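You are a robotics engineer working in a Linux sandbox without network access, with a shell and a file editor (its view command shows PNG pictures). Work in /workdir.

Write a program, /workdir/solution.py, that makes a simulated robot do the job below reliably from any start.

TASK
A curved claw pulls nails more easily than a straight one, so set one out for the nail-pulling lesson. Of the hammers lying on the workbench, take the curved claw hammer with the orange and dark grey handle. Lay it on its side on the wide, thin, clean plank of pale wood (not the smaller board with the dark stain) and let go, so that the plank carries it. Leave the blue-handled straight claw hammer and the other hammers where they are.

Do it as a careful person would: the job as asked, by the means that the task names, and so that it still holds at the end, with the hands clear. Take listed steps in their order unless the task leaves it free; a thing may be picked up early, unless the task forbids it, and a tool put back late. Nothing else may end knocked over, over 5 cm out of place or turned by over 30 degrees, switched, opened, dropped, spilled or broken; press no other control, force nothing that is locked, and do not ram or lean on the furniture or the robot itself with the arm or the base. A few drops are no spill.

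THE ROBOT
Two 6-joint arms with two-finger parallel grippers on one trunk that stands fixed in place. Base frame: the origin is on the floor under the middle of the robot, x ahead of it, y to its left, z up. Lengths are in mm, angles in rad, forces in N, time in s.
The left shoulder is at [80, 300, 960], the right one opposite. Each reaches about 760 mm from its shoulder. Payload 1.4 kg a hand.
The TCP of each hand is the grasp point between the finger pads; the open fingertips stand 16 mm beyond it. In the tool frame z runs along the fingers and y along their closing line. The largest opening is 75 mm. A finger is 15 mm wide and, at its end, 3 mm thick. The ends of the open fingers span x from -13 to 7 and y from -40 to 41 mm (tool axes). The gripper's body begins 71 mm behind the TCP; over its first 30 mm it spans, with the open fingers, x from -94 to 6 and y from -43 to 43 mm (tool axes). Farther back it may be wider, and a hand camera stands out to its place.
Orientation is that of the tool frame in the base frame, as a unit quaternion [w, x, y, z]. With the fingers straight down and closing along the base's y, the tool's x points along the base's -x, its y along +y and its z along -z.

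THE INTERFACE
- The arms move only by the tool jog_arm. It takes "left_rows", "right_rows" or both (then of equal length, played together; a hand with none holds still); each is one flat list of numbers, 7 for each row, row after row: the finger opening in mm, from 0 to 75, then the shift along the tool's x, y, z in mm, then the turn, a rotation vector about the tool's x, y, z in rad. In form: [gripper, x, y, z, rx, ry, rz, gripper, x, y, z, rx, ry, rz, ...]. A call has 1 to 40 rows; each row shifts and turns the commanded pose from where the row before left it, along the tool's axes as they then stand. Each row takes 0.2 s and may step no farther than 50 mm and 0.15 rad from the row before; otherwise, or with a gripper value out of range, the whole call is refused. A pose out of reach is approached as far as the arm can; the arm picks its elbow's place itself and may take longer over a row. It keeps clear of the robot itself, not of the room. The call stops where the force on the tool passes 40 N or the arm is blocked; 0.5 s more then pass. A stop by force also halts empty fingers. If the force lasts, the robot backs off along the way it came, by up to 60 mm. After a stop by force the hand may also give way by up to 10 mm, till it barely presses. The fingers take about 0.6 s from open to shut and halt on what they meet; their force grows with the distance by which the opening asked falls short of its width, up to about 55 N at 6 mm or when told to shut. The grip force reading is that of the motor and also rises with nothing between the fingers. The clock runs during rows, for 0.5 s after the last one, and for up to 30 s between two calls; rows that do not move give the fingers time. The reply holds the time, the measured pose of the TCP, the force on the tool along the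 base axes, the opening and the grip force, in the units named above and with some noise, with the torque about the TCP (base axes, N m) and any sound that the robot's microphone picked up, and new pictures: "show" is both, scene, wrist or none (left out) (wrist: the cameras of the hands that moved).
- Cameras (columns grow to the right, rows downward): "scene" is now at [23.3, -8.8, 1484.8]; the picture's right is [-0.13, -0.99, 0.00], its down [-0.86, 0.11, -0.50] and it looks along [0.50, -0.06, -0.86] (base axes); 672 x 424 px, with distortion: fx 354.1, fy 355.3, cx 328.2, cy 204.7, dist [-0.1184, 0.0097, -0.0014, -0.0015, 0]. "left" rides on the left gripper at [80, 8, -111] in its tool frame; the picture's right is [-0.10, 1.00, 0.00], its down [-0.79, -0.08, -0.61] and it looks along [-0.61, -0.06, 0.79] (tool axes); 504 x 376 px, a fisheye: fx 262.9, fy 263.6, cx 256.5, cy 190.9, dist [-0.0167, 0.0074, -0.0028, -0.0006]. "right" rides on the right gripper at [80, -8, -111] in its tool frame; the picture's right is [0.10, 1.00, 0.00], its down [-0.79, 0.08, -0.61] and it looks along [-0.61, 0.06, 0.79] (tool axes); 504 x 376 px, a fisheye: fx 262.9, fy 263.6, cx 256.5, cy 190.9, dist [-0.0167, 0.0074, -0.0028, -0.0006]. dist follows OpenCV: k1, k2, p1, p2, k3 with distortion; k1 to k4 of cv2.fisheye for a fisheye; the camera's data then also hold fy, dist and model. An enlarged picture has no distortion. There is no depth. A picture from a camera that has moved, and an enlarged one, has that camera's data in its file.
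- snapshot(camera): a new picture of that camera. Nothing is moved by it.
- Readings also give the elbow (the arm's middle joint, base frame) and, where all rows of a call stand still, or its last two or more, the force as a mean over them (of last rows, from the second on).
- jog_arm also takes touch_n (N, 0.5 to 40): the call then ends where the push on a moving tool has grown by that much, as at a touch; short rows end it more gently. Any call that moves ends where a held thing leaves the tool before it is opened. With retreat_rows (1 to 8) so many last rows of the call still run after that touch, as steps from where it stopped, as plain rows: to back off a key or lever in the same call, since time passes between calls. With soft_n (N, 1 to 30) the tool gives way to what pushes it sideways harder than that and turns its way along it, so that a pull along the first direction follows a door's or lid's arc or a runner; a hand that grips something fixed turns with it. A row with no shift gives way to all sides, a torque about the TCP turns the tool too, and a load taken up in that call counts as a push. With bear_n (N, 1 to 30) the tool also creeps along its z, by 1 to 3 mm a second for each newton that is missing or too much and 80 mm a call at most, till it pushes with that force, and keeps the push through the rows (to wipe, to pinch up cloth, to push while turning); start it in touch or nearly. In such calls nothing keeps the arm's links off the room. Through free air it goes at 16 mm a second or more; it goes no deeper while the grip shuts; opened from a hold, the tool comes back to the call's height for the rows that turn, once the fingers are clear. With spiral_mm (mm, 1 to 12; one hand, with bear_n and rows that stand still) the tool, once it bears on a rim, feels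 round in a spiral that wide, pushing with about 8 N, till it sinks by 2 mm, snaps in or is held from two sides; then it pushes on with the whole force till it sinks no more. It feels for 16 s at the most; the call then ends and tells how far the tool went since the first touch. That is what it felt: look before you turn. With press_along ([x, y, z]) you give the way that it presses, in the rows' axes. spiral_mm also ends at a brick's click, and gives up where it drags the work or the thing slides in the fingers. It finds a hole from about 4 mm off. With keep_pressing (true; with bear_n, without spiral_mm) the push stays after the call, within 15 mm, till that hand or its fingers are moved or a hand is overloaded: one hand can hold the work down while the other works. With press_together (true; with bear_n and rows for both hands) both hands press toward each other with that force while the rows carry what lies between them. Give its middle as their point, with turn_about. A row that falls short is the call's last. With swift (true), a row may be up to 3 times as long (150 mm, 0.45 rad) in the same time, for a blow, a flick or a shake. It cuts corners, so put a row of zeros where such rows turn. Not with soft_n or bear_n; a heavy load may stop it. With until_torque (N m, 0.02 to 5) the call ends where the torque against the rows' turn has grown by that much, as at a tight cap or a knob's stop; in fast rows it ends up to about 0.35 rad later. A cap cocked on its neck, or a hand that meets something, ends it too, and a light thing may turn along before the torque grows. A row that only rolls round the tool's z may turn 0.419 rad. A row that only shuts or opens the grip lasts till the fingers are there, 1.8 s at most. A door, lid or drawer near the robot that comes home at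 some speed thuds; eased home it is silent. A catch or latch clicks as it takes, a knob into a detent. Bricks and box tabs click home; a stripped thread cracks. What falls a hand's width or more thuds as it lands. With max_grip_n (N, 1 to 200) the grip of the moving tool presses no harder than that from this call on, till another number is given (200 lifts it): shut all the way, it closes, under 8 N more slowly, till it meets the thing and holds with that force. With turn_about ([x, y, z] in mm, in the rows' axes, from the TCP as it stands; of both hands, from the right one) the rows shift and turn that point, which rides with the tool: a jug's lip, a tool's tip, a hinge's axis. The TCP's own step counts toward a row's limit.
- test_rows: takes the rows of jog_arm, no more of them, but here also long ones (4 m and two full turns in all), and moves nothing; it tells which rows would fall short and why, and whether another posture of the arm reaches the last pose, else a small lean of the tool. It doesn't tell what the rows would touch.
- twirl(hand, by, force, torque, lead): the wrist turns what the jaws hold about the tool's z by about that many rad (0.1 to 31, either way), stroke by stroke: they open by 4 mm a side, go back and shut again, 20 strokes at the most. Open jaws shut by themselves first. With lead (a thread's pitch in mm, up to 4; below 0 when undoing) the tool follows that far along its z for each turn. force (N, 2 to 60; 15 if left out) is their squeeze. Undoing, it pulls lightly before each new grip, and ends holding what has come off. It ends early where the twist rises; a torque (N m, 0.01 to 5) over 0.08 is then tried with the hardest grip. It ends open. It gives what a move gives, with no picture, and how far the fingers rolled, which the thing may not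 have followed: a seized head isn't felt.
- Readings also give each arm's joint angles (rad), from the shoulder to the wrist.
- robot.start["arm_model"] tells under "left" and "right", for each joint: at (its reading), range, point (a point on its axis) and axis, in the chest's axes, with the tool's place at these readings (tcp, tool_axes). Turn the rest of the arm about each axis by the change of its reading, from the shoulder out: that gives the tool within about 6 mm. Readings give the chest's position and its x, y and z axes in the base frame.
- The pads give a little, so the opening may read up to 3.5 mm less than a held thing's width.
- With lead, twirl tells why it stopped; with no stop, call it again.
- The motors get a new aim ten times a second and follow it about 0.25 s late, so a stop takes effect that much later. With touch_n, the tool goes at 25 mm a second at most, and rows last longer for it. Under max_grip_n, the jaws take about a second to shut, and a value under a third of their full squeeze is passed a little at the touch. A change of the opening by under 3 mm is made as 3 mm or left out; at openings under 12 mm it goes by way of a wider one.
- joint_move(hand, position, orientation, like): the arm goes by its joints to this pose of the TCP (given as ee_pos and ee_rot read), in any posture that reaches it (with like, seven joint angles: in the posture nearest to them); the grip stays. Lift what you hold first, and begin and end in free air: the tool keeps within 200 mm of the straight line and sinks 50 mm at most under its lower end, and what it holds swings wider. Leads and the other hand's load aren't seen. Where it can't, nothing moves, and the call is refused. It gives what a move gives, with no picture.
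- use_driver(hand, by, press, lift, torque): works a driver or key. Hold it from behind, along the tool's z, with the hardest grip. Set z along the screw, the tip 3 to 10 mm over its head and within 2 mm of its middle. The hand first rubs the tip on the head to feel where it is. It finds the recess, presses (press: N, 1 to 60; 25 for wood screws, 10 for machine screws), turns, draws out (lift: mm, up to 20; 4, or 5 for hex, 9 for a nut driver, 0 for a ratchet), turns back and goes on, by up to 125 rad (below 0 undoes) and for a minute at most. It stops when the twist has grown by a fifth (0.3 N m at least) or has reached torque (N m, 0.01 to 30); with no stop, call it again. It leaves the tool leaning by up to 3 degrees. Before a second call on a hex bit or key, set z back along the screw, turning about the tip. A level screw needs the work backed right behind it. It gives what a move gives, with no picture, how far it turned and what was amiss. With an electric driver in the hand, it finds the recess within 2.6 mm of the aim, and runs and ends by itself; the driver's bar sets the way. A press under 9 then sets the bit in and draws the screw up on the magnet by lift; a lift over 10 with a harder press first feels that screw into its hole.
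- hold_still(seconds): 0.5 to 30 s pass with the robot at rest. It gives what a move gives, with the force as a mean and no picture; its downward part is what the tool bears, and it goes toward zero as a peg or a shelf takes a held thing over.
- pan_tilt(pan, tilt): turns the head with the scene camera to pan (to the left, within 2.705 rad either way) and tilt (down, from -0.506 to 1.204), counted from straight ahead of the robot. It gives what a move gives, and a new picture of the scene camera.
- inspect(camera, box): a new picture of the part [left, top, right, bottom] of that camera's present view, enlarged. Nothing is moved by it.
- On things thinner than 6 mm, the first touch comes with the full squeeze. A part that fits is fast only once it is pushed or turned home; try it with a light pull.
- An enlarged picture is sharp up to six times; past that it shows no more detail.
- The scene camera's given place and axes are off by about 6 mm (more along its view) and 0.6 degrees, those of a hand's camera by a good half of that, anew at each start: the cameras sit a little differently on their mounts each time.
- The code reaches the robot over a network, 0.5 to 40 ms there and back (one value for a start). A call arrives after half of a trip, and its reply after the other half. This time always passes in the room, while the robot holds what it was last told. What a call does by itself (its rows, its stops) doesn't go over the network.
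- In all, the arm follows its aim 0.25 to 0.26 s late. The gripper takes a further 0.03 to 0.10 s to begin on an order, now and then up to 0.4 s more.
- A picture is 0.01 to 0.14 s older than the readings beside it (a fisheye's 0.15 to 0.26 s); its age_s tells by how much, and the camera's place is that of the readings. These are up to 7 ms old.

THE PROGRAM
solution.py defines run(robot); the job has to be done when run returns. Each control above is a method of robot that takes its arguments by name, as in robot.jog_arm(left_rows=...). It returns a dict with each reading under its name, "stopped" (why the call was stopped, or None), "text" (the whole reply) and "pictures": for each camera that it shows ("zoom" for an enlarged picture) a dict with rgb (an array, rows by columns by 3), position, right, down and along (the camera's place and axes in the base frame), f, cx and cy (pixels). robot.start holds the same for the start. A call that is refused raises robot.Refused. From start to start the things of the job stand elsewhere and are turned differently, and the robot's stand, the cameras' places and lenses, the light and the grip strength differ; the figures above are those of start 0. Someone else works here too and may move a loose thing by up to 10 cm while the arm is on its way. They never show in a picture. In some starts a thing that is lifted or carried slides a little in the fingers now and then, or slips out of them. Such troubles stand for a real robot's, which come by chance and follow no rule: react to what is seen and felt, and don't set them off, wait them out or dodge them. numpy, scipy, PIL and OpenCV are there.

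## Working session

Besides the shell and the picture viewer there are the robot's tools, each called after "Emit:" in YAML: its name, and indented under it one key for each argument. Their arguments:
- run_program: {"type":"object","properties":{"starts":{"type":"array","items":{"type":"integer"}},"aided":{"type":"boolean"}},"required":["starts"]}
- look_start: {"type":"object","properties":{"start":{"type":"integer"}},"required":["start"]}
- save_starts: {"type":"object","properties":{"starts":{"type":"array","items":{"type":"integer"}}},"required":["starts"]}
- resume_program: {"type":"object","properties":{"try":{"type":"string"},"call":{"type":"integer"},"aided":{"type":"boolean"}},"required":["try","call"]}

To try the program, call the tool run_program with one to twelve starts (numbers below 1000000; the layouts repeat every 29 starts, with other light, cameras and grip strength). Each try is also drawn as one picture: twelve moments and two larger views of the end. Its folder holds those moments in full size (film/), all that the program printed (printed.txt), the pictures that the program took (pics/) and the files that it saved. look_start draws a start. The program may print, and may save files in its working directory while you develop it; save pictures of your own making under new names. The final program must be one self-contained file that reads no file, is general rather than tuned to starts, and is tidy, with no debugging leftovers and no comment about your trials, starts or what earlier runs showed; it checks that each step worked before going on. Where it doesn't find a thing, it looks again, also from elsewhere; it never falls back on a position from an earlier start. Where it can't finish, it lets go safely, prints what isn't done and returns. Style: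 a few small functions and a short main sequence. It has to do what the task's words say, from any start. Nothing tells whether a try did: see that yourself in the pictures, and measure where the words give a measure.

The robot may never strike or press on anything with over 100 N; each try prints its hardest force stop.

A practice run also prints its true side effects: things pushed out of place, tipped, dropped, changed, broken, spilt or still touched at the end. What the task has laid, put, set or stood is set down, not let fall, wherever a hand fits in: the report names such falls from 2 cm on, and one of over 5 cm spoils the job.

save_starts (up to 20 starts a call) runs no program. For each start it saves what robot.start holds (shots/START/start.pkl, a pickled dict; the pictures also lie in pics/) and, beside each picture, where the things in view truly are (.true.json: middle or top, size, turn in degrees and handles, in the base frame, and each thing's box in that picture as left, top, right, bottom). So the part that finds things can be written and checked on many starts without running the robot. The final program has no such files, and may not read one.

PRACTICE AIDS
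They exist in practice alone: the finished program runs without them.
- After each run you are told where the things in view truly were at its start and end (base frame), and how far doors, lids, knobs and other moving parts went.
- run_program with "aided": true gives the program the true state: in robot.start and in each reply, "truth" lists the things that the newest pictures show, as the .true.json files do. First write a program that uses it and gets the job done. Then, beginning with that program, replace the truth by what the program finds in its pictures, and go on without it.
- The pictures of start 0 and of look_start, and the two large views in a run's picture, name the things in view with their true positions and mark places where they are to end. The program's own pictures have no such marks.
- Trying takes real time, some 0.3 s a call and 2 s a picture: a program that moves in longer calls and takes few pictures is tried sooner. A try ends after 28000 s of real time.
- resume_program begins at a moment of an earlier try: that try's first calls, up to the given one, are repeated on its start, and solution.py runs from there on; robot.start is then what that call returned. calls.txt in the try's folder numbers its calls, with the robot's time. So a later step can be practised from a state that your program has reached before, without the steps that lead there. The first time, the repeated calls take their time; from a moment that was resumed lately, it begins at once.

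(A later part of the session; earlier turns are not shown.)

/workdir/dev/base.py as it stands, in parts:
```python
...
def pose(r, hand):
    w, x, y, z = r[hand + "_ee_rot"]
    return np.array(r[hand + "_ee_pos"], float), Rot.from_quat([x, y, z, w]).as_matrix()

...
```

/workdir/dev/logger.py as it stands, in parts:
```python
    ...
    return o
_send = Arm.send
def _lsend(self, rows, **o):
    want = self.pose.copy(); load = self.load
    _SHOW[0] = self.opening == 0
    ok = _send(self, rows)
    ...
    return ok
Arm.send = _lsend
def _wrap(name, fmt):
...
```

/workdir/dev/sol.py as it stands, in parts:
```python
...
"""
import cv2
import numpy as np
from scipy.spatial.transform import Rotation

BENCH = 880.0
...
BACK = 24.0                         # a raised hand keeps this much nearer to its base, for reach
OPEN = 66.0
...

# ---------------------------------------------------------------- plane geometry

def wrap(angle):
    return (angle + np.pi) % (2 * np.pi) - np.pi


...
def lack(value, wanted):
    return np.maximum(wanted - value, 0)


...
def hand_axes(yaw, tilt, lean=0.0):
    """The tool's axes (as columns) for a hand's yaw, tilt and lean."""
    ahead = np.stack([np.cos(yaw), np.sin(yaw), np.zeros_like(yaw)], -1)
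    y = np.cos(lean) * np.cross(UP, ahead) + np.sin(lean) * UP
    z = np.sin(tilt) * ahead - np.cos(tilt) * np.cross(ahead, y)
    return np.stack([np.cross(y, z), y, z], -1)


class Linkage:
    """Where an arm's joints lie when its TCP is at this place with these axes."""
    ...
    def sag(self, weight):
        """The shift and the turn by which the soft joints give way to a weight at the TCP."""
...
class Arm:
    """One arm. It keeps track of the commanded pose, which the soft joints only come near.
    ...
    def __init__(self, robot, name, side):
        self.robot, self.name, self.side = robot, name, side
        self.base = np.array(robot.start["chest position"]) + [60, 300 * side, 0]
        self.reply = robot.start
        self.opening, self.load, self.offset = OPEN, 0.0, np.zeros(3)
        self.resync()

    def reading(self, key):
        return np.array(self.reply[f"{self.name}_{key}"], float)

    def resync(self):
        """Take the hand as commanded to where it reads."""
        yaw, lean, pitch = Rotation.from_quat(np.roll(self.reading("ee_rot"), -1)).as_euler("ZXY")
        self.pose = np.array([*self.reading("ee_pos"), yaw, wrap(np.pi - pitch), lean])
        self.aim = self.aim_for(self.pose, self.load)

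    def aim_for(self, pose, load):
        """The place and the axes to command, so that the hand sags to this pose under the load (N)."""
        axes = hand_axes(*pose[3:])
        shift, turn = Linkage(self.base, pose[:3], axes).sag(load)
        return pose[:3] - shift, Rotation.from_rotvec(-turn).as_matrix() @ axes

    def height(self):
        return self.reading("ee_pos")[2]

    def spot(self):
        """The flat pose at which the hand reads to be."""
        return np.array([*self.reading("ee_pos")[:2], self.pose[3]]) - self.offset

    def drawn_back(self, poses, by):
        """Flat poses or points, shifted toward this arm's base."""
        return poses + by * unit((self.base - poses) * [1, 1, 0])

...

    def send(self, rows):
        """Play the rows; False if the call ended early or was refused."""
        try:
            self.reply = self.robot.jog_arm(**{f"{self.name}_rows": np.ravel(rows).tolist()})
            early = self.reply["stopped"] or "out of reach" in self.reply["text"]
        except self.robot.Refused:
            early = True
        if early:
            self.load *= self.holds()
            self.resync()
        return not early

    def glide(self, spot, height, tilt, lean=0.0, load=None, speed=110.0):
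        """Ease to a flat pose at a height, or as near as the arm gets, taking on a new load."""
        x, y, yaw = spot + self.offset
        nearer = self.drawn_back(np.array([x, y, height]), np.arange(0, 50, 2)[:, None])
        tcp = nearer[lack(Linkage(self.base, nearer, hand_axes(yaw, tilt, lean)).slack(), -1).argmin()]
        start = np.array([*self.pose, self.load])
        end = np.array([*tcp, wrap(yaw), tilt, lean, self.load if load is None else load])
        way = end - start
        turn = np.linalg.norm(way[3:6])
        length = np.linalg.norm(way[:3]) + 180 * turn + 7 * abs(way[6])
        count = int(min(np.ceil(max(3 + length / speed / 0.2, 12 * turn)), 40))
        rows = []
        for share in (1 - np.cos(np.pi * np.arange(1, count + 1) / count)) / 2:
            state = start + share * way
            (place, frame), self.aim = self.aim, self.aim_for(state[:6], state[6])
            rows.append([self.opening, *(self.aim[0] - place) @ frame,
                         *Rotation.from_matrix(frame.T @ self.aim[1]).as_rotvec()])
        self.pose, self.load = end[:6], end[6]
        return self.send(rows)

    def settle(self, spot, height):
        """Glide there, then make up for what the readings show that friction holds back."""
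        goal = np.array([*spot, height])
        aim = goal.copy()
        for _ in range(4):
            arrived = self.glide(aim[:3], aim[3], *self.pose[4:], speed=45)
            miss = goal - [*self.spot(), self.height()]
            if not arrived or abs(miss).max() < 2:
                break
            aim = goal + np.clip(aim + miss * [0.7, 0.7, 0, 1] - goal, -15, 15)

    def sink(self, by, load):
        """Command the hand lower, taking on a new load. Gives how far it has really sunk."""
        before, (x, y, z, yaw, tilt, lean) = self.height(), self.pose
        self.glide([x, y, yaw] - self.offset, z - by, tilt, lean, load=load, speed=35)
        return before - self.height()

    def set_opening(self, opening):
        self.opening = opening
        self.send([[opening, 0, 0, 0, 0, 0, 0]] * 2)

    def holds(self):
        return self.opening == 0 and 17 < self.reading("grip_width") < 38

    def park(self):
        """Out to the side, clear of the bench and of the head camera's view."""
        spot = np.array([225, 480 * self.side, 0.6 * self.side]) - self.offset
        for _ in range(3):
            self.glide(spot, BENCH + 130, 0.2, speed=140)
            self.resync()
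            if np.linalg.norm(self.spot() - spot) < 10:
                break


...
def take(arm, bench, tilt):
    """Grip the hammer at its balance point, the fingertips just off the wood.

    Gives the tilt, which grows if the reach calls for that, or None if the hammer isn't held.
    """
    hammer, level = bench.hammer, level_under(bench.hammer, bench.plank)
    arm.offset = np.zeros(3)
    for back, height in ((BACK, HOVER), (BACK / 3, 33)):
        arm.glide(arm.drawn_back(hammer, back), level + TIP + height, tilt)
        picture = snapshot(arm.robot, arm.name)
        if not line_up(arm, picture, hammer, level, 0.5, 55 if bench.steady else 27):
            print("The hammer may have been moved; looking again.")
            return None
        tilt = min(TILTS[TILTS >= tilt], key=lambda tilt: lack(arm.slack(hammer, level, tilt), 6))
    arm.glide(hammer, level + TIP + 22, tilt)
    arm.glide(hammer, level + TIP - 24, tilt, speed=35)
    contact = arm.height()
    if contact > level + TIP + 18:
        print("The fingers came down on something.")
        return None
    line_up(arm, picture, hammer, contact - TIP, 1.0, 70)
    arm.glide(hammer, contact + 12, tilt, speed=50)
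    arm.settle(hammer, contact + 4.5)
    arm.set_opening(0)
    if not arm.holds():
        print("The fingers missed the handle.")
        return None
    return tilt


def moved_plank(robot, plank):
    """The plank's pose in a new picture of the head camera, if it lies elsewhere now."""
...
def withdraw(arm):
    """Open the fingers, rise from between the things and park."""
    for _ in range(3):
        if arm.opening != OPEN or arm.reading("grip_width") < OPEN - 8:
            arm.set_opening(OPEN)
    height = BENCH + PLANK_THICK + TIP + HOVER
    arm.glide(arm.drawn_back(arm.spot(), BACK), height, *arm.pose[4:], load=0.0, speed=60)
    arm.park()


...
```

View /workdir/runs/014_start30/film.png

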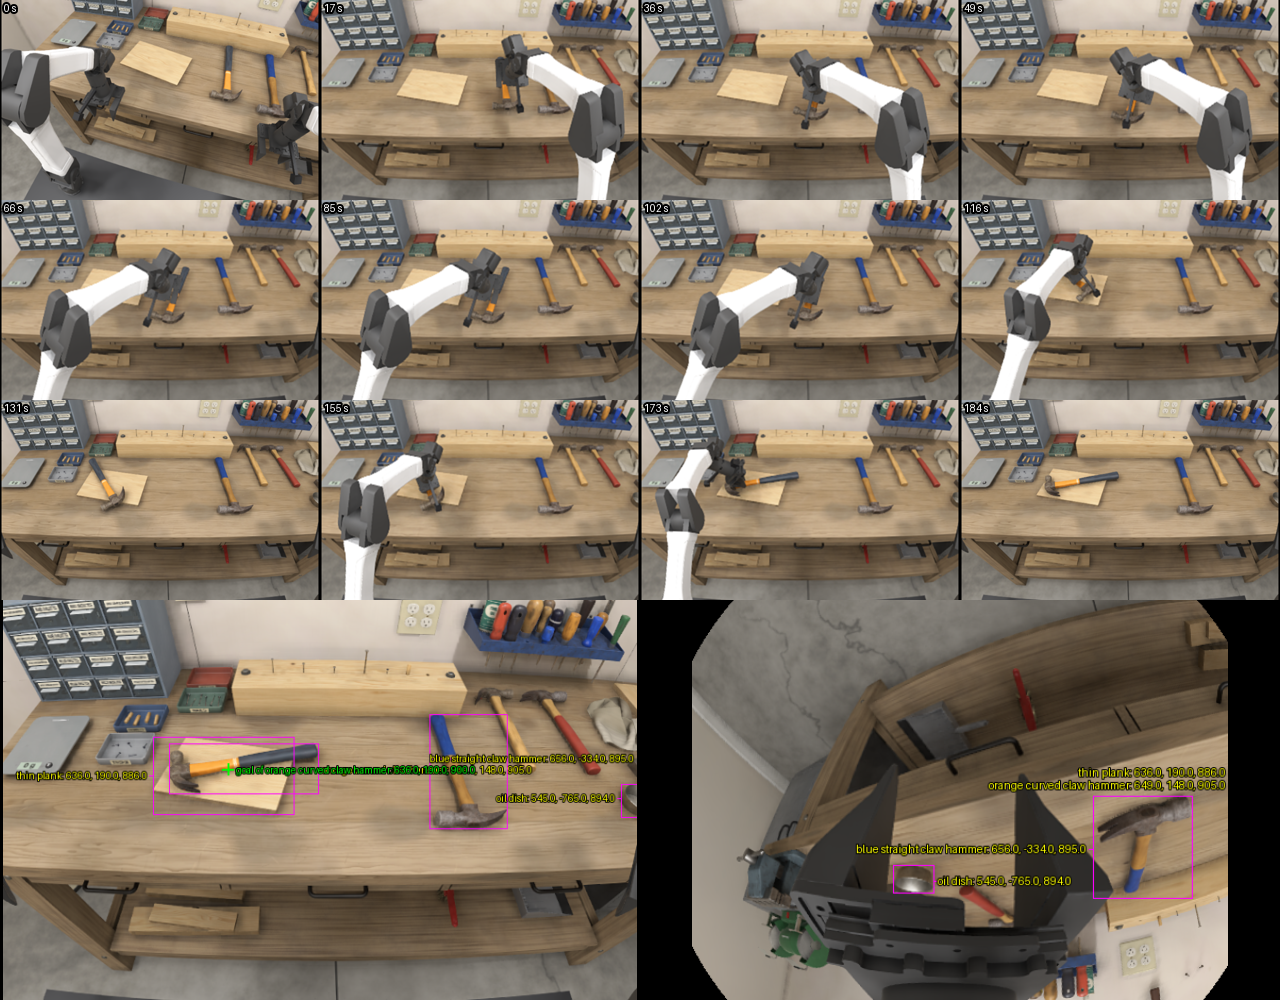

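```bash
cd /workdir; python3 - <<'E'
s=open('dev/sol.py').read()
def rep(a,b):
    global s
    assert s.count(a)==1,(s.count(a),a)
    s=s.replace(a,b)
def between(a,b,new):
    global s
    i=s.index(a); j=s.index(b,i); s=s[:i]+new+s[j:]
rep('"""\nimport cv2\n','"""\nimport re\n\nimport cv2\n')
rep("self.opening, self.load, self.offset = OPEN, 0.0, np.zeros(3)","self.opening, self.offset = OPEN, np.zeros(3)")
between("        self.aim = self.aim_for(self.pose, self.load)\n","    def height(self):","        self.load = 0.0\n\n")
between("    def send(self, rows):","    def glide(",'''    def aim_for(self, state):
        """The place and the axes to command, so that the hand sags to the state's pose under its load."""
        axes = hand_axes(*state[3:6])
        shift, turn = Linkage(self.base, state[:3], axes).sag(state[6])
        return state[:3] - shift, Rotation.from_rotvec(-turn).as_matrix() @ axes

    def play(self, states):
        """Go through states (a pose and a load in N), a row for each; False if that ended early."""
        aims = [self.aim_for(state) for state in (np.append(self.pose, self.load), *states)]
        rows = [[self.opening, *(place - last) @ frame, *Rotation.from_matrix(frame.T @ axes).as_rotvec()]
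                for (last, frame), (place, axes) in zip(aims, aims[1:])]
        try:
            self.reply = self.robot.jog_arm(**{f"{self.name}_rows": np.ravel(rows).tolist()})
        except self.robot.Refused:
            return False
        if self.reply["stopped"]:
            self.resync()
            return False
        short = re.search(r"out of reach.*?row (\\d+)", self.reply["text"])
        state = states[int(short[1]) - 1 if short else -1]
        self.pose, self.load = state[:6], state[6]
        return not short

''')
between("        start = np.array([*self.pose, self.load])\n","    def settle(",'''        start = np.append(self.pose, self.load)
        way = [*tcp, wrap(yaw), tilt, lean, self.load if load is None else load] - start
        turn = np.linalg.norm(way[3:6])
        length = np.linalg.norm(way[:3]) + 180 * turn + 7 * abs(way[6])
        count = int(min(np.ceil(max(3 + length / speed / 0.2, 12 * turn)), 40))
        shares = (1 - np.cos(np.pi * np.arange(1, count + 1) / count)) / 2
        return self.play(start + np.outer(shares, way))

    def travel(self, spot, height, tilt, lean, speed):
        """Glide through free air, and anew from the readings if they show the hand elsewhere."""
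        for _ in range(3):
            arrived = self.glide(spot, height, tilt, lean, load=0.0, speed=speed)
            if arrived and np.linalg.norm(self.reading("ee_pos") - self.pose[:3]) < 18:
                break
            self.resync()

''')
rep("        self.send([[opening, 0, 0, 0, 0, 0, 0]] * 2)\n","        self.play([np.append(self.pose, self.load)] * 2)\n")
between("        spot = np.array([225, 480 * self.side","\n\n# ------",'''        self.offset = np.zeros(3)
        self.travel(np.array([225, 480 * self.side, 0.6 * self.side]), BENCH + 130, 0.2, 0.0, speed=140)
''')
rep('''    arm.offset = np.zeros(3)
    for back, height''','''    for back, height''')
rep('''            break
    if not arm.holds():
        print("The hammer slipped out of the fingers.")
    return arm.holds()
''','''            break
    if not arm.holds():
        print("The hammer slipped out of the fingers.")
        return False
    arm.sink(-lack(arm.pose[2], arm.height() - 8), 0.0)     # ease off the push
    return True
''')
rep("    arm.glide(arm.drawn_back(arm.spot(), BACK), height, *arm.pose[4:], load=0.0, speed=60)\n","    arm.travel(arm.drawn_back(arm.spot(), BACK), height, *arm.pose[4:], speed=60)\n")
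open('dev/sol.py','w').write(s)

l=open('dev/logger.py').read()
l=l.replace('''_send = Arm.send
def _lsend(self, rows, **o):
    want = self.pose.copy(); load = self.load
''','''_send = Arm.play
def _lsend(self, rows, **o):
    want = rows[-1][:6].copy(); load = rows[-1][6]
''').replace("Arm.send = _lsend","Arm.play = _lsend")
open('dev/logger.py','w').write(l)
E
sed -n '/^class Arm/,/^# -.*planning/p' dev/sol.py; sed -n '/^# -.*handling/,$p' dev/sol.py
```

```text
class Arm:
    """One arm. It keeps track of the commanded pose, which the soft joints only come near.

    Flat poses are given in the head camera's figures; offset leads from those to the arm's own.
    """

    def __init__(self, robot, name, side):
        self.robot, self.name, self.side = robot, name, side
        self.base = np.array(robot.start["chest position"]) + [60, 300 * side, 0]
        self.reply = robot.start
        self.opening, self.offset = OPEN, np.zeros(3)
        self.resync()

    def reading(self, key):
        return np.array(self.reply[f"{self.name}_{key}"], float)

    def resync(self):
        """Take the hand as commanded to where it reads."""
        yaw, lean, pitch = Rotation.from_quat(np.roll(self.reading("ee_rot"), -1)).as_euler("ZXY")
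        self.pose = np.array([*self.reading("ee_pos"), yaw, wrap(np.pi - pitch), lean])
        self.load = 0.0

    def height(self):
        return self.reading("ee_pos")[2]

    def spot(self):
        """The flat pose at which the hand reads to be."""
        return np.array([*self.reading("ee_pos")[:2], self.pose[3]]) - self.offset

    def drawn_back(self, poses, by):
        """Flat poses or points, shifted toward this arm's base."""
        return poses + by * unit((self.base - poses) * [1, 1, 0])

    def slack(self, poses, level, tilt, lean=0.0):
        """The reach to spare for working at flat poses on this level, and for hovering there."""
        poses = poses + self.offset
        axes = hand_axes(poses[..., 2], tilt, lean)
        tcp = poses * [1, 1, 0] + (level + TIP) * UP
        raised = self.drawn_back(tcp, BACK) + HOVER * UP
        return np.minimum(*(Linkage(self.base, point, axes).slack() for point in (tcp, raised)))

    def aim_for(self, state):
        """The place and the axes to command, so that the hand sags to the state's pose under its load."""
        axes = hand_axes(*state[3:6])
        shift, turn = Linkage(self.base, state[:3], axes).sag(state[6])
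        return state[:3] - shift, Rotation.from_rotvec(-turn).as_matrix() @ axes

    def play(self, states):
        """Go through states (a pose and a load in N), a row for each; False if that ended early."""
        aims = [self.aim_for(state) for state in (np.append(self.pose, self.load), *states)]
        rows = [[self.opening, *(place - last) @ frame, *Rotation.from_matrix(frame.T @ axes).as_rotvec()]
                for (last, frame), (place, axes) in zip(aims, aims[1:])]
        try:
            self.reply = self.robot.jog_arm(**{f"{self.name}_rows": np.ravel(rows).tolist()})
        except self.robot.Refused:
            return False
        if self.reply["stopped"]:
            self.resync()
            return False
        short = re.search(r"out of reach.*?row (\d+)", self.reply["text"])
        state = states[int(short[1]) - 1 if short else -1]
        self.pose, self.load = state[:6], state[6]
        return not short

    def glide(self, spot, height, tilt, lean=0.0, load=None, speed=110.0):
        """Ease to a flat pose at a height, or as near as the arm gets, taking on a new load."""
        x, y, yaw = spot + self.offset
        nearer = self.drawn_back(np.array([x, y, height]), np.arange(0, 50, 2)[:, None])
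        tcp = nearer[lack(Linkage(self.base, nearer, hand_axes(yaw, tilt, lean)).slack(), -1).argmin()]
        start = np.append(self.pose, self.load)
        way = [*tcp, wrap(yaw), tilt, lean, self.load if load is None else load] - start
        turn = np.linalg.norm(way[3:6])
        length = np.linalg.norm(way[:3]) + 180 * turn + 7 * abs(way[6])
        count = int(min(np.ceil(max(3 + length / speed / 0.2, 12 * turn)), 40))
        shares = (1 - np.cos(np.pi * np.arange(1, count + 1) / count)) / 2
        return self.play(start + np.outer(shares, way))

    def travel(self, spot, height, tilt, lean, speed):
        """Glide through free air, and anew from the readings if they show the hand elsewhere."""
        for _ in range(3):
            arrived = self.glide(spot, height, tilt, lean, load=0.0, speed=speed)
            if arrived and np.linalg.norm(self.reading("ee_pos") - self.pose[:3]) < 18:
                break
            self.resync()

    def settle(self, spot, height):
        """Glide there, then make up for what the readings show that friction holds back."""
        goal = np.array([*spot, height])
        aim = goal.copy()
        for _ in range(4):
            arrived = self.glide(aim[:3], aim[3], *self.pose[4:], speed=45)
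            miss = goal - [*self.spot(), self.height()]
            if not arrived or abs(miss).max() < 2:
                break
            aim = goal + np.clip(aim + miss * [0.7, 0.7, 0, 1] - goal, -15, 15)

    def sink(self, by, load):
        """Command the hand lower, taking on a new load. Gives how far it has really sunk."""
        before, (x, y, z, yaw, tilt, lean) = self.height(), self.pose
        self.glide([x, y, yaw] - self.offset, z - by, tilt, lean, load=load, speed=35)
        return before - self.height()

    def set_opening(self, opening):
        self.opening = opening
        self.play([np.append(self.pose, self.load)] * 2)

    def holds(self):
        return self.opening == 0 and 17 < self.reading("grip_width") < 38

    def park(self):
        """Out to the side, clear of the bench and of the head camera's view."""
        self.offset = np.zeros(3)
        self.travel(np.array([225, 480 * self.side, 0.6 * self.side]), BENCH + 130, 0.2, 0.0, speed=140)


# ---------------------------------------------------------------- planning
# ---------------------------------------------------------------- handling

def line_up(arm, picture, hammer, level, trust, limit):
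    """Set the arm's offset by its camera's picture; False if no hammer shows within the limit.

    Lengths along the handle depend on the level of the wood; they count by the trust in it.
    """
    seen = find_hammer(TopView(picture, level + 24, hammer[:2], 130))
    if seen is None:
        return False
    axis = np.array([np.cos(seen[2]), np.sin(seen[2])])
    shift, turn = (seen - hammer)[:2], wrap(seen[2] - hammer[2])
    if max(np.linalg.norm(shift), 170 * abs(turn)) > limit:
        return False
    arm.offset = np.array([*(shift - (1 - trust) * (shift @ axis) * axis), turn])
    return True


def take(arm, bench, tilt):
    """Grip the hammer at its balance point, the fingertips just off the wood.

    Gives the tilt, which grows if the reach calls for that, or None if the hammer isn't held.
    """
    hammer, level = bench.hammer, level_under(bench.hammer, bench.plank)
    for back, height in ((BACK, HOVER), (BACK / 3, 33)):
        arm.glide(arm.drawn_back(hammer, back), level + TIP + height, tilt)
        picture = snapshot(arm.robot, arm.name)
        if not line_up(arm, picture, hammer, level, 0.5, 55 if bench.steady else 27):
            print("The hammer may have been moved; looking again.")
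            return None
        tilt = min(TILTS[TILTS >= tilt], key=lambda tilt: lack(arm.slack(hammer, level, tilt), 6))
    arm.glide(hammer, level + TIP + 22, tilt)
    arm.glide(hammer, level + TIP - 24, tilt, speed=35)
    contact = arm.height()
    if contact > level + TIP + 18:
        print("The fingers came down on something.")
        return None
    line_up(arm, picture, hammer, contact - TIP, 1.0, 70)
    arm.glide(hammer, contact + 12, tilt, speed=50)
    arm.settle(hammer, contact + 4.5)
    arm.set_opening(0)
    if not arm.holds():
        print("The fingers missed the handle.")
        return None
    return tilt


def moved_plank(robot, plank):
    """The plank's pose in a new picture of the head camera, if it lies elsewhere now."""
    view = TopView(snapshot(robot, "scene"), BENCH + PLANK_THICK)
    pose, fit = find_plank(view, plank[:2], (120, 120))
    return pose if fit > max(0.4, plank_fit(view, plank, 6) + 0.15) else None


def carry(arms, arm, bench, tilt, height):
    """Take the hammer at this height to the best place for it, anew if the plank has been moved.

    Gives the pose for laying it down: where it is, if it can't go on.
    """
    for _ in range(4):
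        move = plan(arms, bench, [(arm, tilt, 0)]) if arm.holds() else None
        if move is None:
            break
        target = move[2]
        lean = LEANS[laying_costs(arm, target, level_under(target, bench.plank), tilt).argmin()]
        *way, last = route(arm, bench, bench.hammer, target)
        if not (all(arm.glide(pose, height, tilt, speed=70) for pose in way)
                and arm.glide(last, height, tilt, lean, speed=70)):
            break
        plank = moved_plank(arm.robot, bench.plank)
        if plank is None:
            return target
        print("The plank has been moved.")
        bench.plank, bench.hammer = plank, last
    return arm.spot()


def lay_down(arm, spot, height):
    """Lower the hammer until the wood has taken over its weight. True if it was held till then."""
    if arm.holds():
        arm.settle(spot, height + 14)
    if arm.holds():
        arm.sink(14, WEIGHT)
    for _ in range(4):
        if not arm.holds() or arm.sink(10, 0.0) < 6:
            break
    if not arm.holds():
        print("The hammer slipped out of the fingers.")
        return False
    arm.sink(-lack(arm.pose[2], arm.height() - 8), 0.0)     # ease off the push
    return True


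def withdraw(arm):
    """Open the fingers, rise from between the things and park."""
    for _ in range(3):
        if arm.opening != OPEN or arm.reading("grip_width") < OPEN - 8:
            arm.set_opening(OPEN)
    height = BENCH + PLANK_THICK + TIP + HOVER
    arm.travel(arm.drawn_back(arm.spot(), BACK), height, *arm.pose[4:], speed=60)
    arm.park()


def move_hammer(arms, bench, arm, tilt):
    """One pick and place, after which the hand is empty and parked. True if all went well."""
    tilt, laid = take(arm, bench, tilt), False
    if tilt is not None:
        above_wood = arm.height() - level_under(bench.hammer, bench.plank)
        arm.glide(bench.hammer, arm.height() + 6, tilt, load=WEIGHT, speed=50)
        spot = carry(arms, arm, bench, tilt, BENCH + above_wood + CARRY)
        laid = lay_down(arm, spot, level_under(spot, bench.plank) + above_wood)
    withdraw(arm)
    return laid


def run(robot):
    arms = [Arm(robot, "left", 1), Arm(robot, "right", -1)]
    for arm in arms:
        arm.park()
    bench = survey(robot, None)
    for _ in range(MAX_MOVES):
        if bench is None:
            break
        move = plan(arms, bench, grips_for(arms, bench))
        laid = move is not None and move_hammer(arms, bench, *move[:2])
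        bench = survey(robot, bench)
        if laid and bench is not None and bench.carries_hammer():
            break
    if bench is None:
        print("Not done: the hammer or the plank can't be found.")
    elif not bench.carries_hammer():
        print("Not done: the hammer can't be brought onto the plank.")
    else:
        print("Done: the hammer lies on the plank.")
```

```bash
cd /workdir; cat dev/sol.py dev/logger.py > solution.py; cp dev/sol.py dev/sol_v6.py; grep -h "left the tool\|leaves" runs/012_start7/log.txt | cut -c1-330 | head -2
```

```text
436.6 r to [ 526.2 -192.7  943.9] [43.7 24.   0. ] L7 err [-4.4 34.7 18. ] [ 0.9 -3.7  0.1] Fz 0.4 w 0.0 stopped in row 17 (right hand): the held thing left the tool; the commanded pose is now the measured one  H [ 506.8 -146.2] z894 yaw 45 tilt 90 foot 878 P [464.0, 104.0] 48 
```

Emit:
run_program:
  starts: [30,33,55,59,88,69,84,38]
  aided: true

```text
start 30: the program ran to its end; ended at 136 s after 59 calls; force stops 0; side effects: none; picture: runs/015_start30/film.png
truly, at the start (base frame, mm): orange curved claw hammer middle [667.0, -131.0, 894.0], turned -90.0 degrees; thin plank middle [636.0, 190.0, 886.0], turned -101.0 degrees; blue straight claw hammer middle [656.0, -334.0, 895.0], turned -90.0 degrees; gripping tool drawer middle [629.0, 440.0, 746.0], slid to 0.0 (shut 0.0, open 360.0); measuring tool drawer middle [629.0, -60.0, 746.0], slid to 0.0 (shut 0.0, open 360.0); tack tray middle [710.0, 450.0, 891.0], turned -90.0 degrees; finishing tool drawer middle [629.0, -560.0, 746.0], slid to 0.0 (shut 0.0, open 360.0)
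truly, at the end (base frame, mm): orange curved claw hammer middle [685.0, 227.0, 905.0], turned -42.0 degrees; thin plank middle [636.0, 190.0, 886.0], turned -101.0 degrees; blue straight claw hammer middle [656.0, -334.0, 895.0], turned -90.0 degrees; oil dish middle [545.0, -765.0, 894.0], turned -90.0 degrees
truly, parts that move: gripping tool drawer slides from 0 (shut) to 360 (open) mm: 0 at the start, 0 to 0 on the way, 0 at the end; measuring tool drawer slides from 0 (shut) to 360 (open) mm: 0 at the start, 0 to 0 on the way, 0 at the end; finishing tool drawer slides from 0 (shut) to 360 (open) mm: 0 at the start, 0 to 0 on the way, 0 at the end
The hammer may have been moved; looking again.
Done: the hammer lies on the plank.

start 33: the program ran to its end; ended at 112 s after 52 calls; force stops 0; side effects: none; picture: runs/015_start33/film.png
truly, at the start (base frame, mm): orange curved claw hammer middle [617.0, -131.0, 894.0], turned -90.0 degrees; thin plank middle [623.0, 107.0, 886.0], turned 113.0 degrees; blue straight claw hammer middle [606.0, -334.0, 895.0], turned -90.0 degrees; gripping tool drawer middle [579.0, 440.0, 746.0], slid to 0.0 (shut 0.0, open 360.0); tack tray middle [660.0, 450.0, 891.0], turned -90.0 degrees; measuring tool drawer middle [579.0, -60.0, 746.0], slid to 0.0 (shut 0.0, open 360.0); finishing tool drawer middle [579.0, -560.0, 746.0], slid to 0.0 (shut 0.0, open 360.0); bench scale tare button middle [594.0, 625.0, 899.0], slid to -0.0 (shut 0.0, open 2.0)
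truly, at the end (base frame, mm): orange curved claw hammer middle [620.0, 60.0, 905.0], turned -158.0 degrees; thin plank middle [623.0, 107.0, 886.0], turned 113.0 degrees; blue straight claw hammer middle [606.0, -334.0, 895.0], turned -90.0 degrees; bench scale tare button middle [594.0, 625.0, 899.0], slid to -0.0 (shut 0.0, open 2.0); oil dish middle [495.0, -765.0, 894.0], turned -90.0 degrees; gripping tool drawer middle [579.0, 440.0, 746.0], slid to 0.0 (shut 0.0, open 360.0); sanding block middle [405.0, -860.0, 895.0], turned -78.0 degrees; tack tray middle [660.0, 450.0, 891.0], turned -90.0 degrees
truly, parts that move: gripping tool drawer slides from 0 (shut) to 360 (open) mm: 0 at the start, 0 to 0 on the way, 0 at the end; measuring tool drawer slides from 0 (shut) to 360 (open) mm: 0 at the start, 0 to 0 on the way, 0 at the end; finishing tool drawer slides from 0 (shut) to 360 (open) mm: 0 at the start, 0 to 0 on the way, 0 at the end; bench scale tare button slides from 0 (shut) to 2 (open) mm: -0 at the start, -0 to -0 on the way, -0 at the end
Done: the hammer lies on the plank.

start 55: the program ran to its end; ended at 110 s after 52 calls; force stops 0; side effects: none; picture: runs/015_start55/film.png
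truly, at the start (base frame, mm): orange curved claw hammer middle [617.0, -181.0, 894.0], turned -90.0 degrees; thin plank middle [614.0, 123.0, 886.0], turned -16.0 degrees; blue straight claw hammer middle [606.0, -384.0, 895.0], turned -90.0 degrees; gripping tool drawer middle [579.0, 390.0, 746.0], slid to 0.0 (shut 0.0, open 360.0); measuring tool drawer middle [579.0, -110.0, 746.0], slid to 0.0 (shut 0.0, open 360.0); tack tray middle [660.0, 400.0, 891.0], turned -90.0 degrees; bench scale tare button middle [594.0, 575.0, 899.0], slid to -0.0 (shut 0.0, open 2.0); finishing tool drawer middle [579.0, -610.0, 746.0], slid to 0.0 (shut 0.0, open 360.0)
truly, at the end (base frame, mm): orange curved claw hammer middle [646.0, 68.0, 905.0], turned -132.0 degrees; thin plank middle [614.0, 123.0, 886.0], turned -16.0 degrees; blue straight claw hammer middle [606.0, -384.0, 895.0], turned -90.0 degrees; bench scale tare button middle [594.0, 575.0, 899.0], slid to -0.0 (shut 0.0, open 2.0); oil dish middle [495.0, -815.0, 894.0], turned -90.0 degrees
truly, parts that move: gripping tool drawer slides from 0 (shut) to 360 (open) mm: 0 at the start, 0 to 0 on the way, 0 at the end; measuring tool drawer slides from 0 (shut) to 360 (open) mm: 0 at the start, 0 to 0 on the way, 0 at the end; bench scale tare button slides from 0 (shut) to 2 (open) mm: -0 at the start, -0 to -0 on the way, -0 at the end; finishing tool drawer slides from 0 (shut) to 360 (open) mm: 0 at the start, 0 to 0 on the way, 0 at the end
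Done: the hammer lies on the plank.

start 59: the program ran to its end; ended at 136 s after 60 calls; force stops 0; side effects: none; picture: runs/015_start59/film.png
truly, at the start (base frame, mm): orange curved claw hammer middle [667.0, -131.0, 894.0], turned -90.0 degrees; thin plank middle [636.0, 190.0, 886.0], turned -101.0 degrees; blue straight claw hammer middle [656.0, -334.0, 895.0], turned -90.0 degrees; gripping tool drawer middle [629.0, 440.0, 746.0], slid to 0.0 (shut 0.0, open 360.0); measuring tool drawer middle [629.0, -60.0, 746.0], slid to 0.0 (shut 0.0, open 360.0); tack tray middle [710.0, 450.0, 891.0], turned -90.0 degrees; finishing tool drawer middle [629.0, -560.0, 746.0], slid to 0.0 (shut 0.0, open 360.0)
truly, at the end (base frame, mm): orange curved claw hammer middle [654.0, 135.0, 905.0], turned -161.0 degrees; thin plank middle [636.0, 190.0, 886.0], turned -101.0 degrees; blue straight claw hammer middle [656.0, -334.0, 895.0], turned -90.0 degrees; oil dish middle [545.0, -765.0, 894.0], turned -90.0 degrees
truly, parts that move: gripping tool drawer slides from 0 (shut) to 360 (open) mm: 0 at the start, 0 to 0 on the way, 0 at the end; measuring tool drawer slides from 0 (shut) to 360 (open) mm: 0 at the start, 0 to 0 on the way, 0 at the end; finishing tool drawer slides from 0 (shut) to 360 (open) mm: 0 at the start, 0 to 0 on the way, 0 at the end; bench scale tare button slides from 0 (shut) to 2 (open) mm: -0 at the start, -0 to -0 on the way, -0 at the end
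The hammer may have been moved; looking again.
Done: the hammer lies on the plank.

start 88: the program ran to its end; ended at 137 s after 60 calls; force stops 0; side effects: none; picture: runs/015_start88/film.png
truly, at the start (base frame, mm): orange curved claw hammer middle [667.0, -131.0, 894.0], turned -90.0 degrees; thin plank middle [636.0, 190.0, 886.0], turned -101.0 degrees; blue straight claw hammer middle [656.0, -334.0, 895.0], turned -90.0 degrees; gripping tool drawer middle [629.0, 440.0, 746.0], slid to 0.0 (shut 0.0, open 360.0); measuring tool drawer middle [629.0, -60.0, 746.0], slid to 0.0 (shut 0.0, open 360.0); tack tray middle [710.0, 450.0, 891.0], turned -90.0 degrees; finishing tool drawer middle [629.0, -560.0, 746.0], slid to 0.0 (shut 0.0, open 360.0)
truly, at the end (base frame, mm): orange curved claw hammer middle [651.0, 141.0, 905.0], turned -165.0 degrees; thin plank middle [636.0, 190.0, 886.0], turned -101.0 degrees; blue straight claw hammer middle [656.0, -334.0, 895.0], turned -90.0 degrees; oil dish middle [545.0, -765.0, 894.0], turned -90.0 degrees
truly, parts that move: gripping tool drawer slides from 0 (shut) to 360 (open) mm: 0 at the start, 0 to 0 on the way, 0 at the end; measuring tool drawer slides from 0 (shut) to 360 (open) mm: 0 at the start, 0 to 0 on the way, 0 at the end; finishing tool drawer slides from 0 (shut) to 360 (open) mm: 0 at the start, 0 to 0 on the way, 0 at the end; bench scale tare button slides from 0 (shut) to 2 (open) mm: -0 at the start, -0 to -0 on the way, -0 at the end
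The hammer may have been moved; looking again.
Done: the hammer lies on the plank.

start 69: the program ran to its end; ended at 109 s after 51 calls; force stops 0; side effects: none; picture: runs/015_start69/film.png
truly, at the start (base frame, mm): orange curved claw hammer middle [617.0, -231.0, 894.0], turned -90.0 degrees; thin plank middle [606.0, 178.0, 886.0], turned 2.0 degrees; blue straight claw hammer middle [606.0, -434.0, 895.0], turned -90.0 degrees; gripping tool drawer middle [579.0, 340.0, 746.0], slid to 0.0 (shut 0.0, open 360.0); measuring tool drawer middle [579.0, -160.0, 746.0], slid to 0.0 (shut 0.0, open 360.0); tack tray middle [660.0, 350.0, 891.0], turned -90.0 degrees; bench scale tare button middle [594.0, 525.0, 899.0], slid to -0.0 (shut 0.0, open 2.0)
truly, at the end (base frame, mm): orange curved claw hammer middle [633.0, 132.0, 905.0], turned -119.0 degrees; thin plank middle [606.0, 178.0, 886.0], turned 2.0 degrees; blue straight claw hammer middle [606.0, -434.0, 895.0], turned -90.0 degrees; bench scale tare button middle [594.0, 525.0, 899.0], slid to -0.0 (shut 0.0, open 2.0); tack middle [642.0, 370.0, 886.0], turned -23.0 degrees
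truly, parts that move: gripping tool drawer slides from 0 (shut) to 360 (open) mm: 0 at the start, 0 to 0 on the way, 0 at the end; measuring tool drawer slides from 0 (shut) to 360 (open) mm: 0 at the start, 0 to 0 on the way, 0 at the end; bench scale tare button slides from 0 (shut) to 2 (open) mm: -0 at the start, -0 to -0 on the way, -0 at the end
Done: the hammer lies on the plank.

start 84: the program ran to its end; ended at 112 s after 53 calls; force stops 0; side effects: none; picture: runs/015_start84/film.png
truly, at the start (base frame, mm): orange curved claw hammer middle [617.0, -181.0, 894.0], turned -90.0 degrees; thin plank middle [614.0, 123.0, 886.0], turned -16.0 degrees; blue straight claw hammer middle [606.0, -384.0, 895.0], turned -90.0 degrees; gripping tool drawer middle [579.0, 390.0, 746.0], slid to 0.0 (shut 0.0, open 360.0); measuring tool drawer middle [579.0, -110.0, 746.0], slid to 0.0 (shut 0.0, open 360.0); tack tray middle [660.0, 400.0, 891.0], turned -90.0 degrees; bench scale tare button middle [594.0, 575.0, 899.0], slid to -0.0 (shut 0.0, open 2.0); finishing tool drawer middle [579.0, -610.0, 746.0], slid to 0.0 (shut 0.0, open 360.0)
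truly, at the end (base frame, mm): orange curved claw hammer middle [651.0, 72.0, 905.0], turned -132.0 degrees; thin plank middle [614.0, 123.0, 886.0], turned -16.0 degrees; blue straight claw hammer middle [606.0, -384.0, 895.0], turned -90.0 degrees; bench scale tare button middle [594.0, 575.0, 899.0], slid to -0.0 (shut 0.0, open 2.0); oil dish middle [495.0, -815.0, 894.0], turned -90.0 degrees; gripping tool drawer middle [579.0, 390.0, 746.0], slid to 0.0 (shut 0.0, open 360.0)
truly, parts that move: gripping tool drawer slides from 0 (shut) to 360 (open) mm: 0 at the start, 0 to 0 on the way, 0 at the end; measuring tool drawer slides from 0 (shut) to 360 (open) mm: 0 at the start, 0 to 0 on the way, 0 at the end; bench scale tare button slides from 0 (shut) to 2 (open) mm: -0 at the start, -0 to -0 on the way, -0 at the end; finishing tool drawer slides from 0 (shut) to 360 (open) mm: 0 at the start, 0 to 0 on the way, 0 at the end
Done: the hammer lies on the plank.

start 38: the program ran to its end; ended at 67 s after 29 calls; force stops 0; side effects: none; picture: runs/015_start38/film.png
truly, at the start (base frame, mm): orange curved claw hammer middle [667.0, -181.0, 894.0], turned -90.0 degrees; thin plank middle [558.0, 162.0, 886.0], turned 75.0 degrees; blue straight claw hammer middle [656.0, -384.0, 895.0], turned -90.0 degrees; gripping tool drawer middle [629.0, 390.0, 746.0], slid to 0.0 (shut 0.0, open 360.0); measuring tool drawer middle [629.0, -110.0, 746.0], slid to 0.0 (shut 0.0, open 360.0); tack tray middle [710.0, 400.0, 891.0], turned -90.0 degrees; bench scale tare button middle [644.0, 575.0, 899.0], slid to -0.0 (shut 0.0, open 2.0)
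truly, at the end (base frame, mm): orange curved claw hammer middle [564.0, 193.0, 905.0], turned -18.0 degrees; thin plank middle [558.0, 162.0, 886.0], turned 75.0 degrees; blue straight claw hammer middle [656.0, -384.0, 895.0], turned -90.0 degrees; bench scale tare button middle [644.0, 575.0, 899.0], slid to -0.0 (shut 0.0, open 2.0)
truly, parts that move: gripping tool drawer slides from 0 (shut) to 360 (open) mm: 0 at the start, 0 to 0 on the way, 0 at the end; measuring tool drawer slides from 0 (shut) to 360 (open) mm: 0 at the start, 0 to 0 on the way, 0 at the end; bench scale tare button slides from 0 (shut) to 2 (open) mm: -0 at the start, -0 to -0 on the way, -0 at the end
Done: the hammer lies on the plank.
```

```bash
cd /workdir; python3 dev/ev.py 015; for s in 30 59 88 38; do echo == $s; grep -B5 -A2 -n "w 6[56].*" runs/015_start$s/log.txt >/dev/null; tail -13 runs/015_start$s/log.txt | head -10 | cut -c1-200; done; grep -h -B1 -A0 "line_up" runs/015_start{30,59,88}/log.txt | grep line_up
```

```text
015_start30 true [ 1. 49.] z905 t89 | seen [ 2.2 48.6] gap 21 | plan [-0.1 52. ] gap 19 | r27.2 l27.2 zmax 935 tilt 88..91 136s LOOKFAIL
015_start33 true [11. 69.] z905 t89 | seen [ 8.7 65.5] gap 101 | plan [20. 80.] gap 81 | r27.0 l27.0 zmax 941 tilt 89..91 112s
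015_start38 true [ 7. 88.] z905 t89 | seen [ 7.9 85.5] gap 28 | plan [15. 75.] gap 43 | r27.0 zmax 935 tilt 87..90 66s
015_start55 true [14. 46.] z905 t89 | seen [16.3 44.3] gap 15 | plan [13.5 48.7] gap 17 | r27.6 l27.6 zmax 932 tilt 86..90 110s
015_start59 true [-10.  62.] z905 t89 | seen [-14.8  67.1] gap 77 | plan [-0.1 52. ] gap 79 | r26.6 l26.8 zmax 953 tilt 88..96 136s LOOKFAIL
015_start69 true [-1. 43.] z905 t89 | seen [-1.3 41.8] gap 13 | plan [-2.5 52. ] gap 13 | r27.3 l27.6 zmax 937 tilt 88..90 109s
015_start84 true [ 9. 51.] z905 t89 | seen [11.9 51.4] gap 17 | plan [18.5 43.7] gap 23 | r27.6 l26.9 zmax 940 tilt 89..91 112s
015_start88 true [-6. 66.] z905 t89 | seen [-8.9 70.9] gap 64 | plan [-1.5 63.7] gap 57 | r27.3 l26.7 zmax 957 tilt 88..96 137s LOOKFAIL
== 30
115.3 l to [622.9 160.9 938.4] [48.5 41.  -9.7] L7 err [ 2.  -4.5  8.6] [-0.2 -0.9 -0.7] Fz -3.5 w 26.3   H [620.1 158.7] z924 yaw 48 tilt 90 foot 900 P [636.0, 190.0] -101 
116.8 l to [627.5 162.5 929.8] [48.5 41.  -9.7] L7 err [-0.8 -4.9  6.1] [ 0.1 -0.4 -0.7] Fz -1.4 w 26.3   H [621.1 159.7] z912 yaw 48 tilt 89 foot 885 P [636.0, 190.0] -101 
118.1 l to [627.  164.2 932.3] [48.5 41.  -9.7] L7 err [ 3.1 -2.5  6.6] [-0.2 -1.1 -0.2] Fz -6.3 w 26.3   H [625.1 164.7] z915 yaw 48 tilt 89 foot 889 P [636.0, 190.0] -101 
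119.5 l to [626.  162.6 931.8] [48.5 41.  -9.7] L7 err [ 4.2 -1.4  7.4] [-0.2 -1.  -0.2] Fz -4.1 w 26.3   H [625.1 164.7] z915 yaw 48 tilt 89 foot 889 P [636.0, 190.0] -101 
121.0 l to [626.  162.6 917.8] [48.5 41.  -9.7] L7 err [ 4.  -1.8 16.7] [-0.1 -1.6 -0.4] Fz 1.9 w 26.3   H [626.1 163.7] z909 yaw 48 tilt 88 foot 878 P [636.0, 190.0] -101 
123.9 l to [626.  162.6 907.8] [48.5 41.  -9.7] L0 err [ 2.6 -0.9 23.6] [ 0.3 -2.5 -0.3] Fz 8.1 w 26.3   H [626.1 163.7] z909 yaw 48 tilt 88 foot 878 P [636.0, 190.0] -101 
125.7 l to [626.  162.6 923.4] [48.5 41.  -9.7] L0 err [ 3.2 -1.7  8.4] [ 0.5 -1.5 -0.3] Fz 1.2 w 26.3   H [626.1 163.7] z909 yaw 48 tilt 88 foot 879 P [636.0, 190.0] -101 
127.2 l to [626.  162.6 923.4] [48.5 41.  -9.7] L0 err [ 3.2 -2.2  8.6] [ 0.7 -1.6 -0.3] Fz 1.5 w 66.4   
129.1 l to [605.7 165.4 961. ] [48.5 41.  -9.7] L0 err [ 0.1 -0.8 -7.4] [0.4 1.  0.1] Fz 3.4 w 66.4   
134.6 l to [ 225.  480. 1010.] [34.4 11.5  0. ] L0 err [-1.1 -1.2 -0.6] [0.1 0.2 0.3] Fz -1.4 w 66.4   
== 59
115.4 l to [634.6 206.2 935.5] [-71.2  41.    9.7] L7 err [ 3.9 -1.7  8. ] [-0.1 -0.9  0.8] Fz -7.1 w 26.8   H [628.8 215.8] z939 yaw -71 tilt 96 foot 901 P [636.0, 190.0] -101 
116.7 l to [636.6 206.7 927.5] [-71.2  41.    9.7] L7 err [ 3.6 -1.2  0. ] [-0.1  0.2  0.7] Fz -5.4 w 26.8   H [630.8 215.8] z921 yaw -71 tilt 95 foot 886 P [636.0, 190.0] -101 
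118.0 l to [633.5 207.1 935.5] [-71.2  41.    9.7] L7 err [ 5.1 -1.8 -8.8] [0.1 0.7 0.7] Fz -6.6 w 26.8   H [629.8 215.8] z921 yaw -71 tilt 95 foot 886 P [636.0, 190.0] -101 
119.6 l to [629.6 207.9 944.3] [-71.2  41.    9.7] L7 err [  5.3  -2.2 -11.5] [-0.   0.8  0.9] Fz -6.1 w 26.8   H [626.8 215.8] z927 yaw -71 tilt 95 foot 892 P [636.0, 190.0] -101 
121.1 l to [629.6 207.9 930.3] [-71.2  41.    9.7] L7 err [ 4.1 -2.1 -5. ] [0.  0.6 0.8] Fz -5.0 w 26.8   H [628.8 215.8] z921 yaw -71 tilt 95 foot 886 P [636.0, 190.0] -101 
124.0 l to [629.6 207.9 920.3] [-71.2  41.    9.7] L0 err [-1.7  0.1  1.3] [-0.1  1.1  0.9] Fz 4.6 w 26.8   H [622.4 217.3] z919 yaw -70 tilt 95 foot 886 P [636.0, 190.0] -101 
125.1 l to [629.6 207.9 920.3] [-71.2  41.    9.7] L0 err [-1.8 -0.4  0.8] [-0.2  1.2  0.9] Fz 3.6 w 26.8   H [622.4 217.3] z919 yaw -70 tilt 94 foot 887 P [636.0, 190.0] -101 
126.2 l to [629.6 207.9 920.3] [-71.2  41.    9.7] L0 err [-1.5 -0.1  0.8] [0.1 0.8 0.3] Fz 0.8 w 65.8   
128.1 l to [604.4 211.9 961. ] [-71.2  41.    9.7] L0 err [ 1.  -1.  -7.7] [0.2 0.8 0. ] Fz 0.8 w 65.8   
135.3 l to [ 225.  480. 1010.] [34.4 11.5  0. ] L0 err [ 0.1 -1.2 -0.4] [ 0.   0.3 -0.5] Fz -1.5 w 65.8   
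== 88
    find_plank [619.4 181.3  78.9] fit 0.51
117.3 l to [624.4 216.3 936.9] [-75.   41.    9.7] L7 err [ 4.1 -0.4  5.4] [ 0.4 -0.7  0.8] Fz -9.3 w 26.7   H [620.2 226.1] z939 yaw -74 tilt 95 foot 903 P [636.0, 190.0] -101 
118.6 l to [626.4 215.9 931.5] [-75.   41.    9.7] L7 err [ 4.6 -0.4  7.1] [ 0.4 -0.9  0.8] Fz -3.8 w 26.7   H [623.2 226.1] z936 yaw -74 tilt 95 foot 899 P [636.0, 190.0] -101 
119.9 l to [628.7 215.4 929.8] [-75.   41.    9.7] L7 err [ 5.1 -0.2  8.9] [ 0.4 -1.4  0.8] Fz -5.8 w 26.7   H [625.2 226.1] z936 yaw -74 tilt 96 foot 898 P [636.0, 190.0] -101 
121.5 l to [628.7 215.4 915.8] [-75.   41.    9.7] L7 err [ 3.9 -0.5  7.4] [ 0.2 -0.7  0.3] Fz -9.8 w 26.7   H [626.2 225.1] z920 yaw -74 tilt 94 foot 887 P [636.0, 190.0] -101 
124.4 l to [628.7 215.4 905.8] [-75.   41.    9.7] L0 err [ 3.2 -1.2 14.8] [-0.6 -1.1  0.6] Fz 5.9 w 26.7   H [627.2 225.1] z919 yaw -74 tilt 94 foot 887 P [636.0, 190.0] -101 
125.8 l to [628.7 215.4 912.6] [-75.   41.    9.7] L0 err [ 2.6 -1.6  7.3] [-0.5 -0.7  0.7] Fz -2.6 w 26.7   H [627.2 225.1] z919 yaw -74 tilt 94 foot 887 P [636.0, 190.0] -101 
126.9 l to [628.7 215.4 912.6] [-75.   41.    9.7] L0 err [ 1.4 -0.6  7.7] [-0.4 -0.7  0.3] Fz 0.4 w 65.8   
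129.0 l to [606.3 218.2 961. ] [-75.   41.    9.7] L0 err [ 0.6 -1.6 -8.9] [-0.2  1.2  0.1] Fz 0.3 w 65.8   
136.1 l to [ 225.  480. 1010.] [34.4 11.5  0. ] L0 err [ 0.3 -1.2  1. ] [ 0.3  0.  -0.5] Fz -2.0 w 65.8   
== 38
 43.8 r to [533.1 110.6 923. ] [73.6 41.  -9.7] L7 err [4.6 0.4 7.1] [ 0.6 -0.5 -0.7] Fz -6.7 w 27.0   H [537.7 107.3] z921 yaw 73 tilt 89 foot 892 P [558.0, 162.0] 75 
 45.1 r to [532.5 112.5 915.9] [73.6 41.  -9.7] L7 err [4.1 2.6 8.4] [ 0.6 -0.4 -0.4] Fz -5.5 w 27.0   H [535.7 111.3] z915 yaw 73 tilt 89 foot 886 P [558.0, 162.0] 75 
 46.4 r to [531.1 110.3 914.6] [73.6 41.  -9.7] L7 err [5.9 4.9 8.4] [ 0.9 -0.8 -0.5] Fz -3.8 w 27.0   H [536.7 112.3] z912 yaw 73 tilt 88 foot 880 P [558.0, 162.0] 75 
 47.7 r to [529.5 107.9 914.6] [73.6 41.  -9.7] L7 err [8.3 5.8 9.7] [ 1.4 -1.4 -0.6] Fz -0.9 w 27.0   H [536.7 112.3] z913 yaw 73 tilt 88 foot 882 P [558.0, 162.0] 75 
 49.3 r to [529.5 107.9 900.6] [73.6 41.  -9.7] L7 err [ 7.9  6.2 21.7] [ 2.1 -2.2 -0.5] Fz 1.1 w 27.0   H [537.7 111.3] z910 yaw 73 tilt 87 foot 875 P [558.0, 162.0] 75 
 52.2 r to [529.5 107.9 890.6] [73.6 41.  -9.7] L0 err [ 6.6  6.2 28.5] [ 3.2 -2.  -0.2] Fz 2.9 w 27.0   H [537.7 111.3] z910 yaw 73 tilt 87 foot 875 P [558.0, 162.0] 75 
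 53.9 r to [529.5 107.9 911.1] [73.6 41.  -9.7] L0 err [6.7 6.  8.4] [ 2.3 -1.1 -0.4] Fz -3.0 w 27.0   H [537.7 111.3] z910 yaw 73 tilt 87 foot 876 P [558.0, 162.0] 75 
 55.0 r to [529.5 107.9 911.1] [73.6 41.  -9.7] L0 err [2.9 2.  5. ] [ 0.9 -0.3 -0.3] Fz -0.3 w 65.9   
 57.2 r to [514.2  94.3 961. ] [73.6 41.  -9.7] L0 err [ 0.1  0.5 -9.7] [-0.1  0.9 -0.2] Fz 0.5 w 65.9   
 65.5 r to [ 225. -480. 1010.] [-34.4  11.5   0. ] L0 err [-1.3  2.2  1.5] [-0.2  0.2  0.1] Fz -2.8 w 65.9   
    line_up True [ -8.1 -13.2  -3.4] level 880.0
    line_up True [ -7.3 -15.4  -3.1] level 880.0
    line_up True [ -3.6 -14.3  -4.1] level 872.4
    line_up False [0. 0. 0.] level 880.0
    line_up True [  4.3 -20.8  -0.9] level 880.0
    line_up True [  3.1 -22.   -0. ] level 880.0
    line_up True [ -4.8 -16.6   0. ] level 890.4
    line_up True [-10.1   9.7  -2.9] level 880.0
    line_up True [-10.8  11.8  -1.8] level 880.0
    line_up True [-10.3  13.   -1.9] level 872.4
    line_up True [ 3.7 -0.8 -0.4] level 880.0
    line_up False [ 3.7 -0.8 -0.4] level 880.0
    line_up True [ 4.1  0.3 -0.2] level 880.0
    line_up True [5.3 0.9 0.2] level 880.0
    line_up True [-8.8  7.3  0.1] level 890.0
    line_up True [ 3. -7. -3.] level 880.0
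    line_up True [ 4.9 -8.3 -2.6] level 880.0
    line_up True [19.5 -8.4 -2.4] level 873.3
    line_up False [0. 0. 0.] level 880.0
    line_up True [ 21.6 -11.6  -0.1] level 880.0
    line_up True [20.  -8.5  1.4] level 880.0
    line_up True [18.3 -6.6  1.4] level 891.0
```

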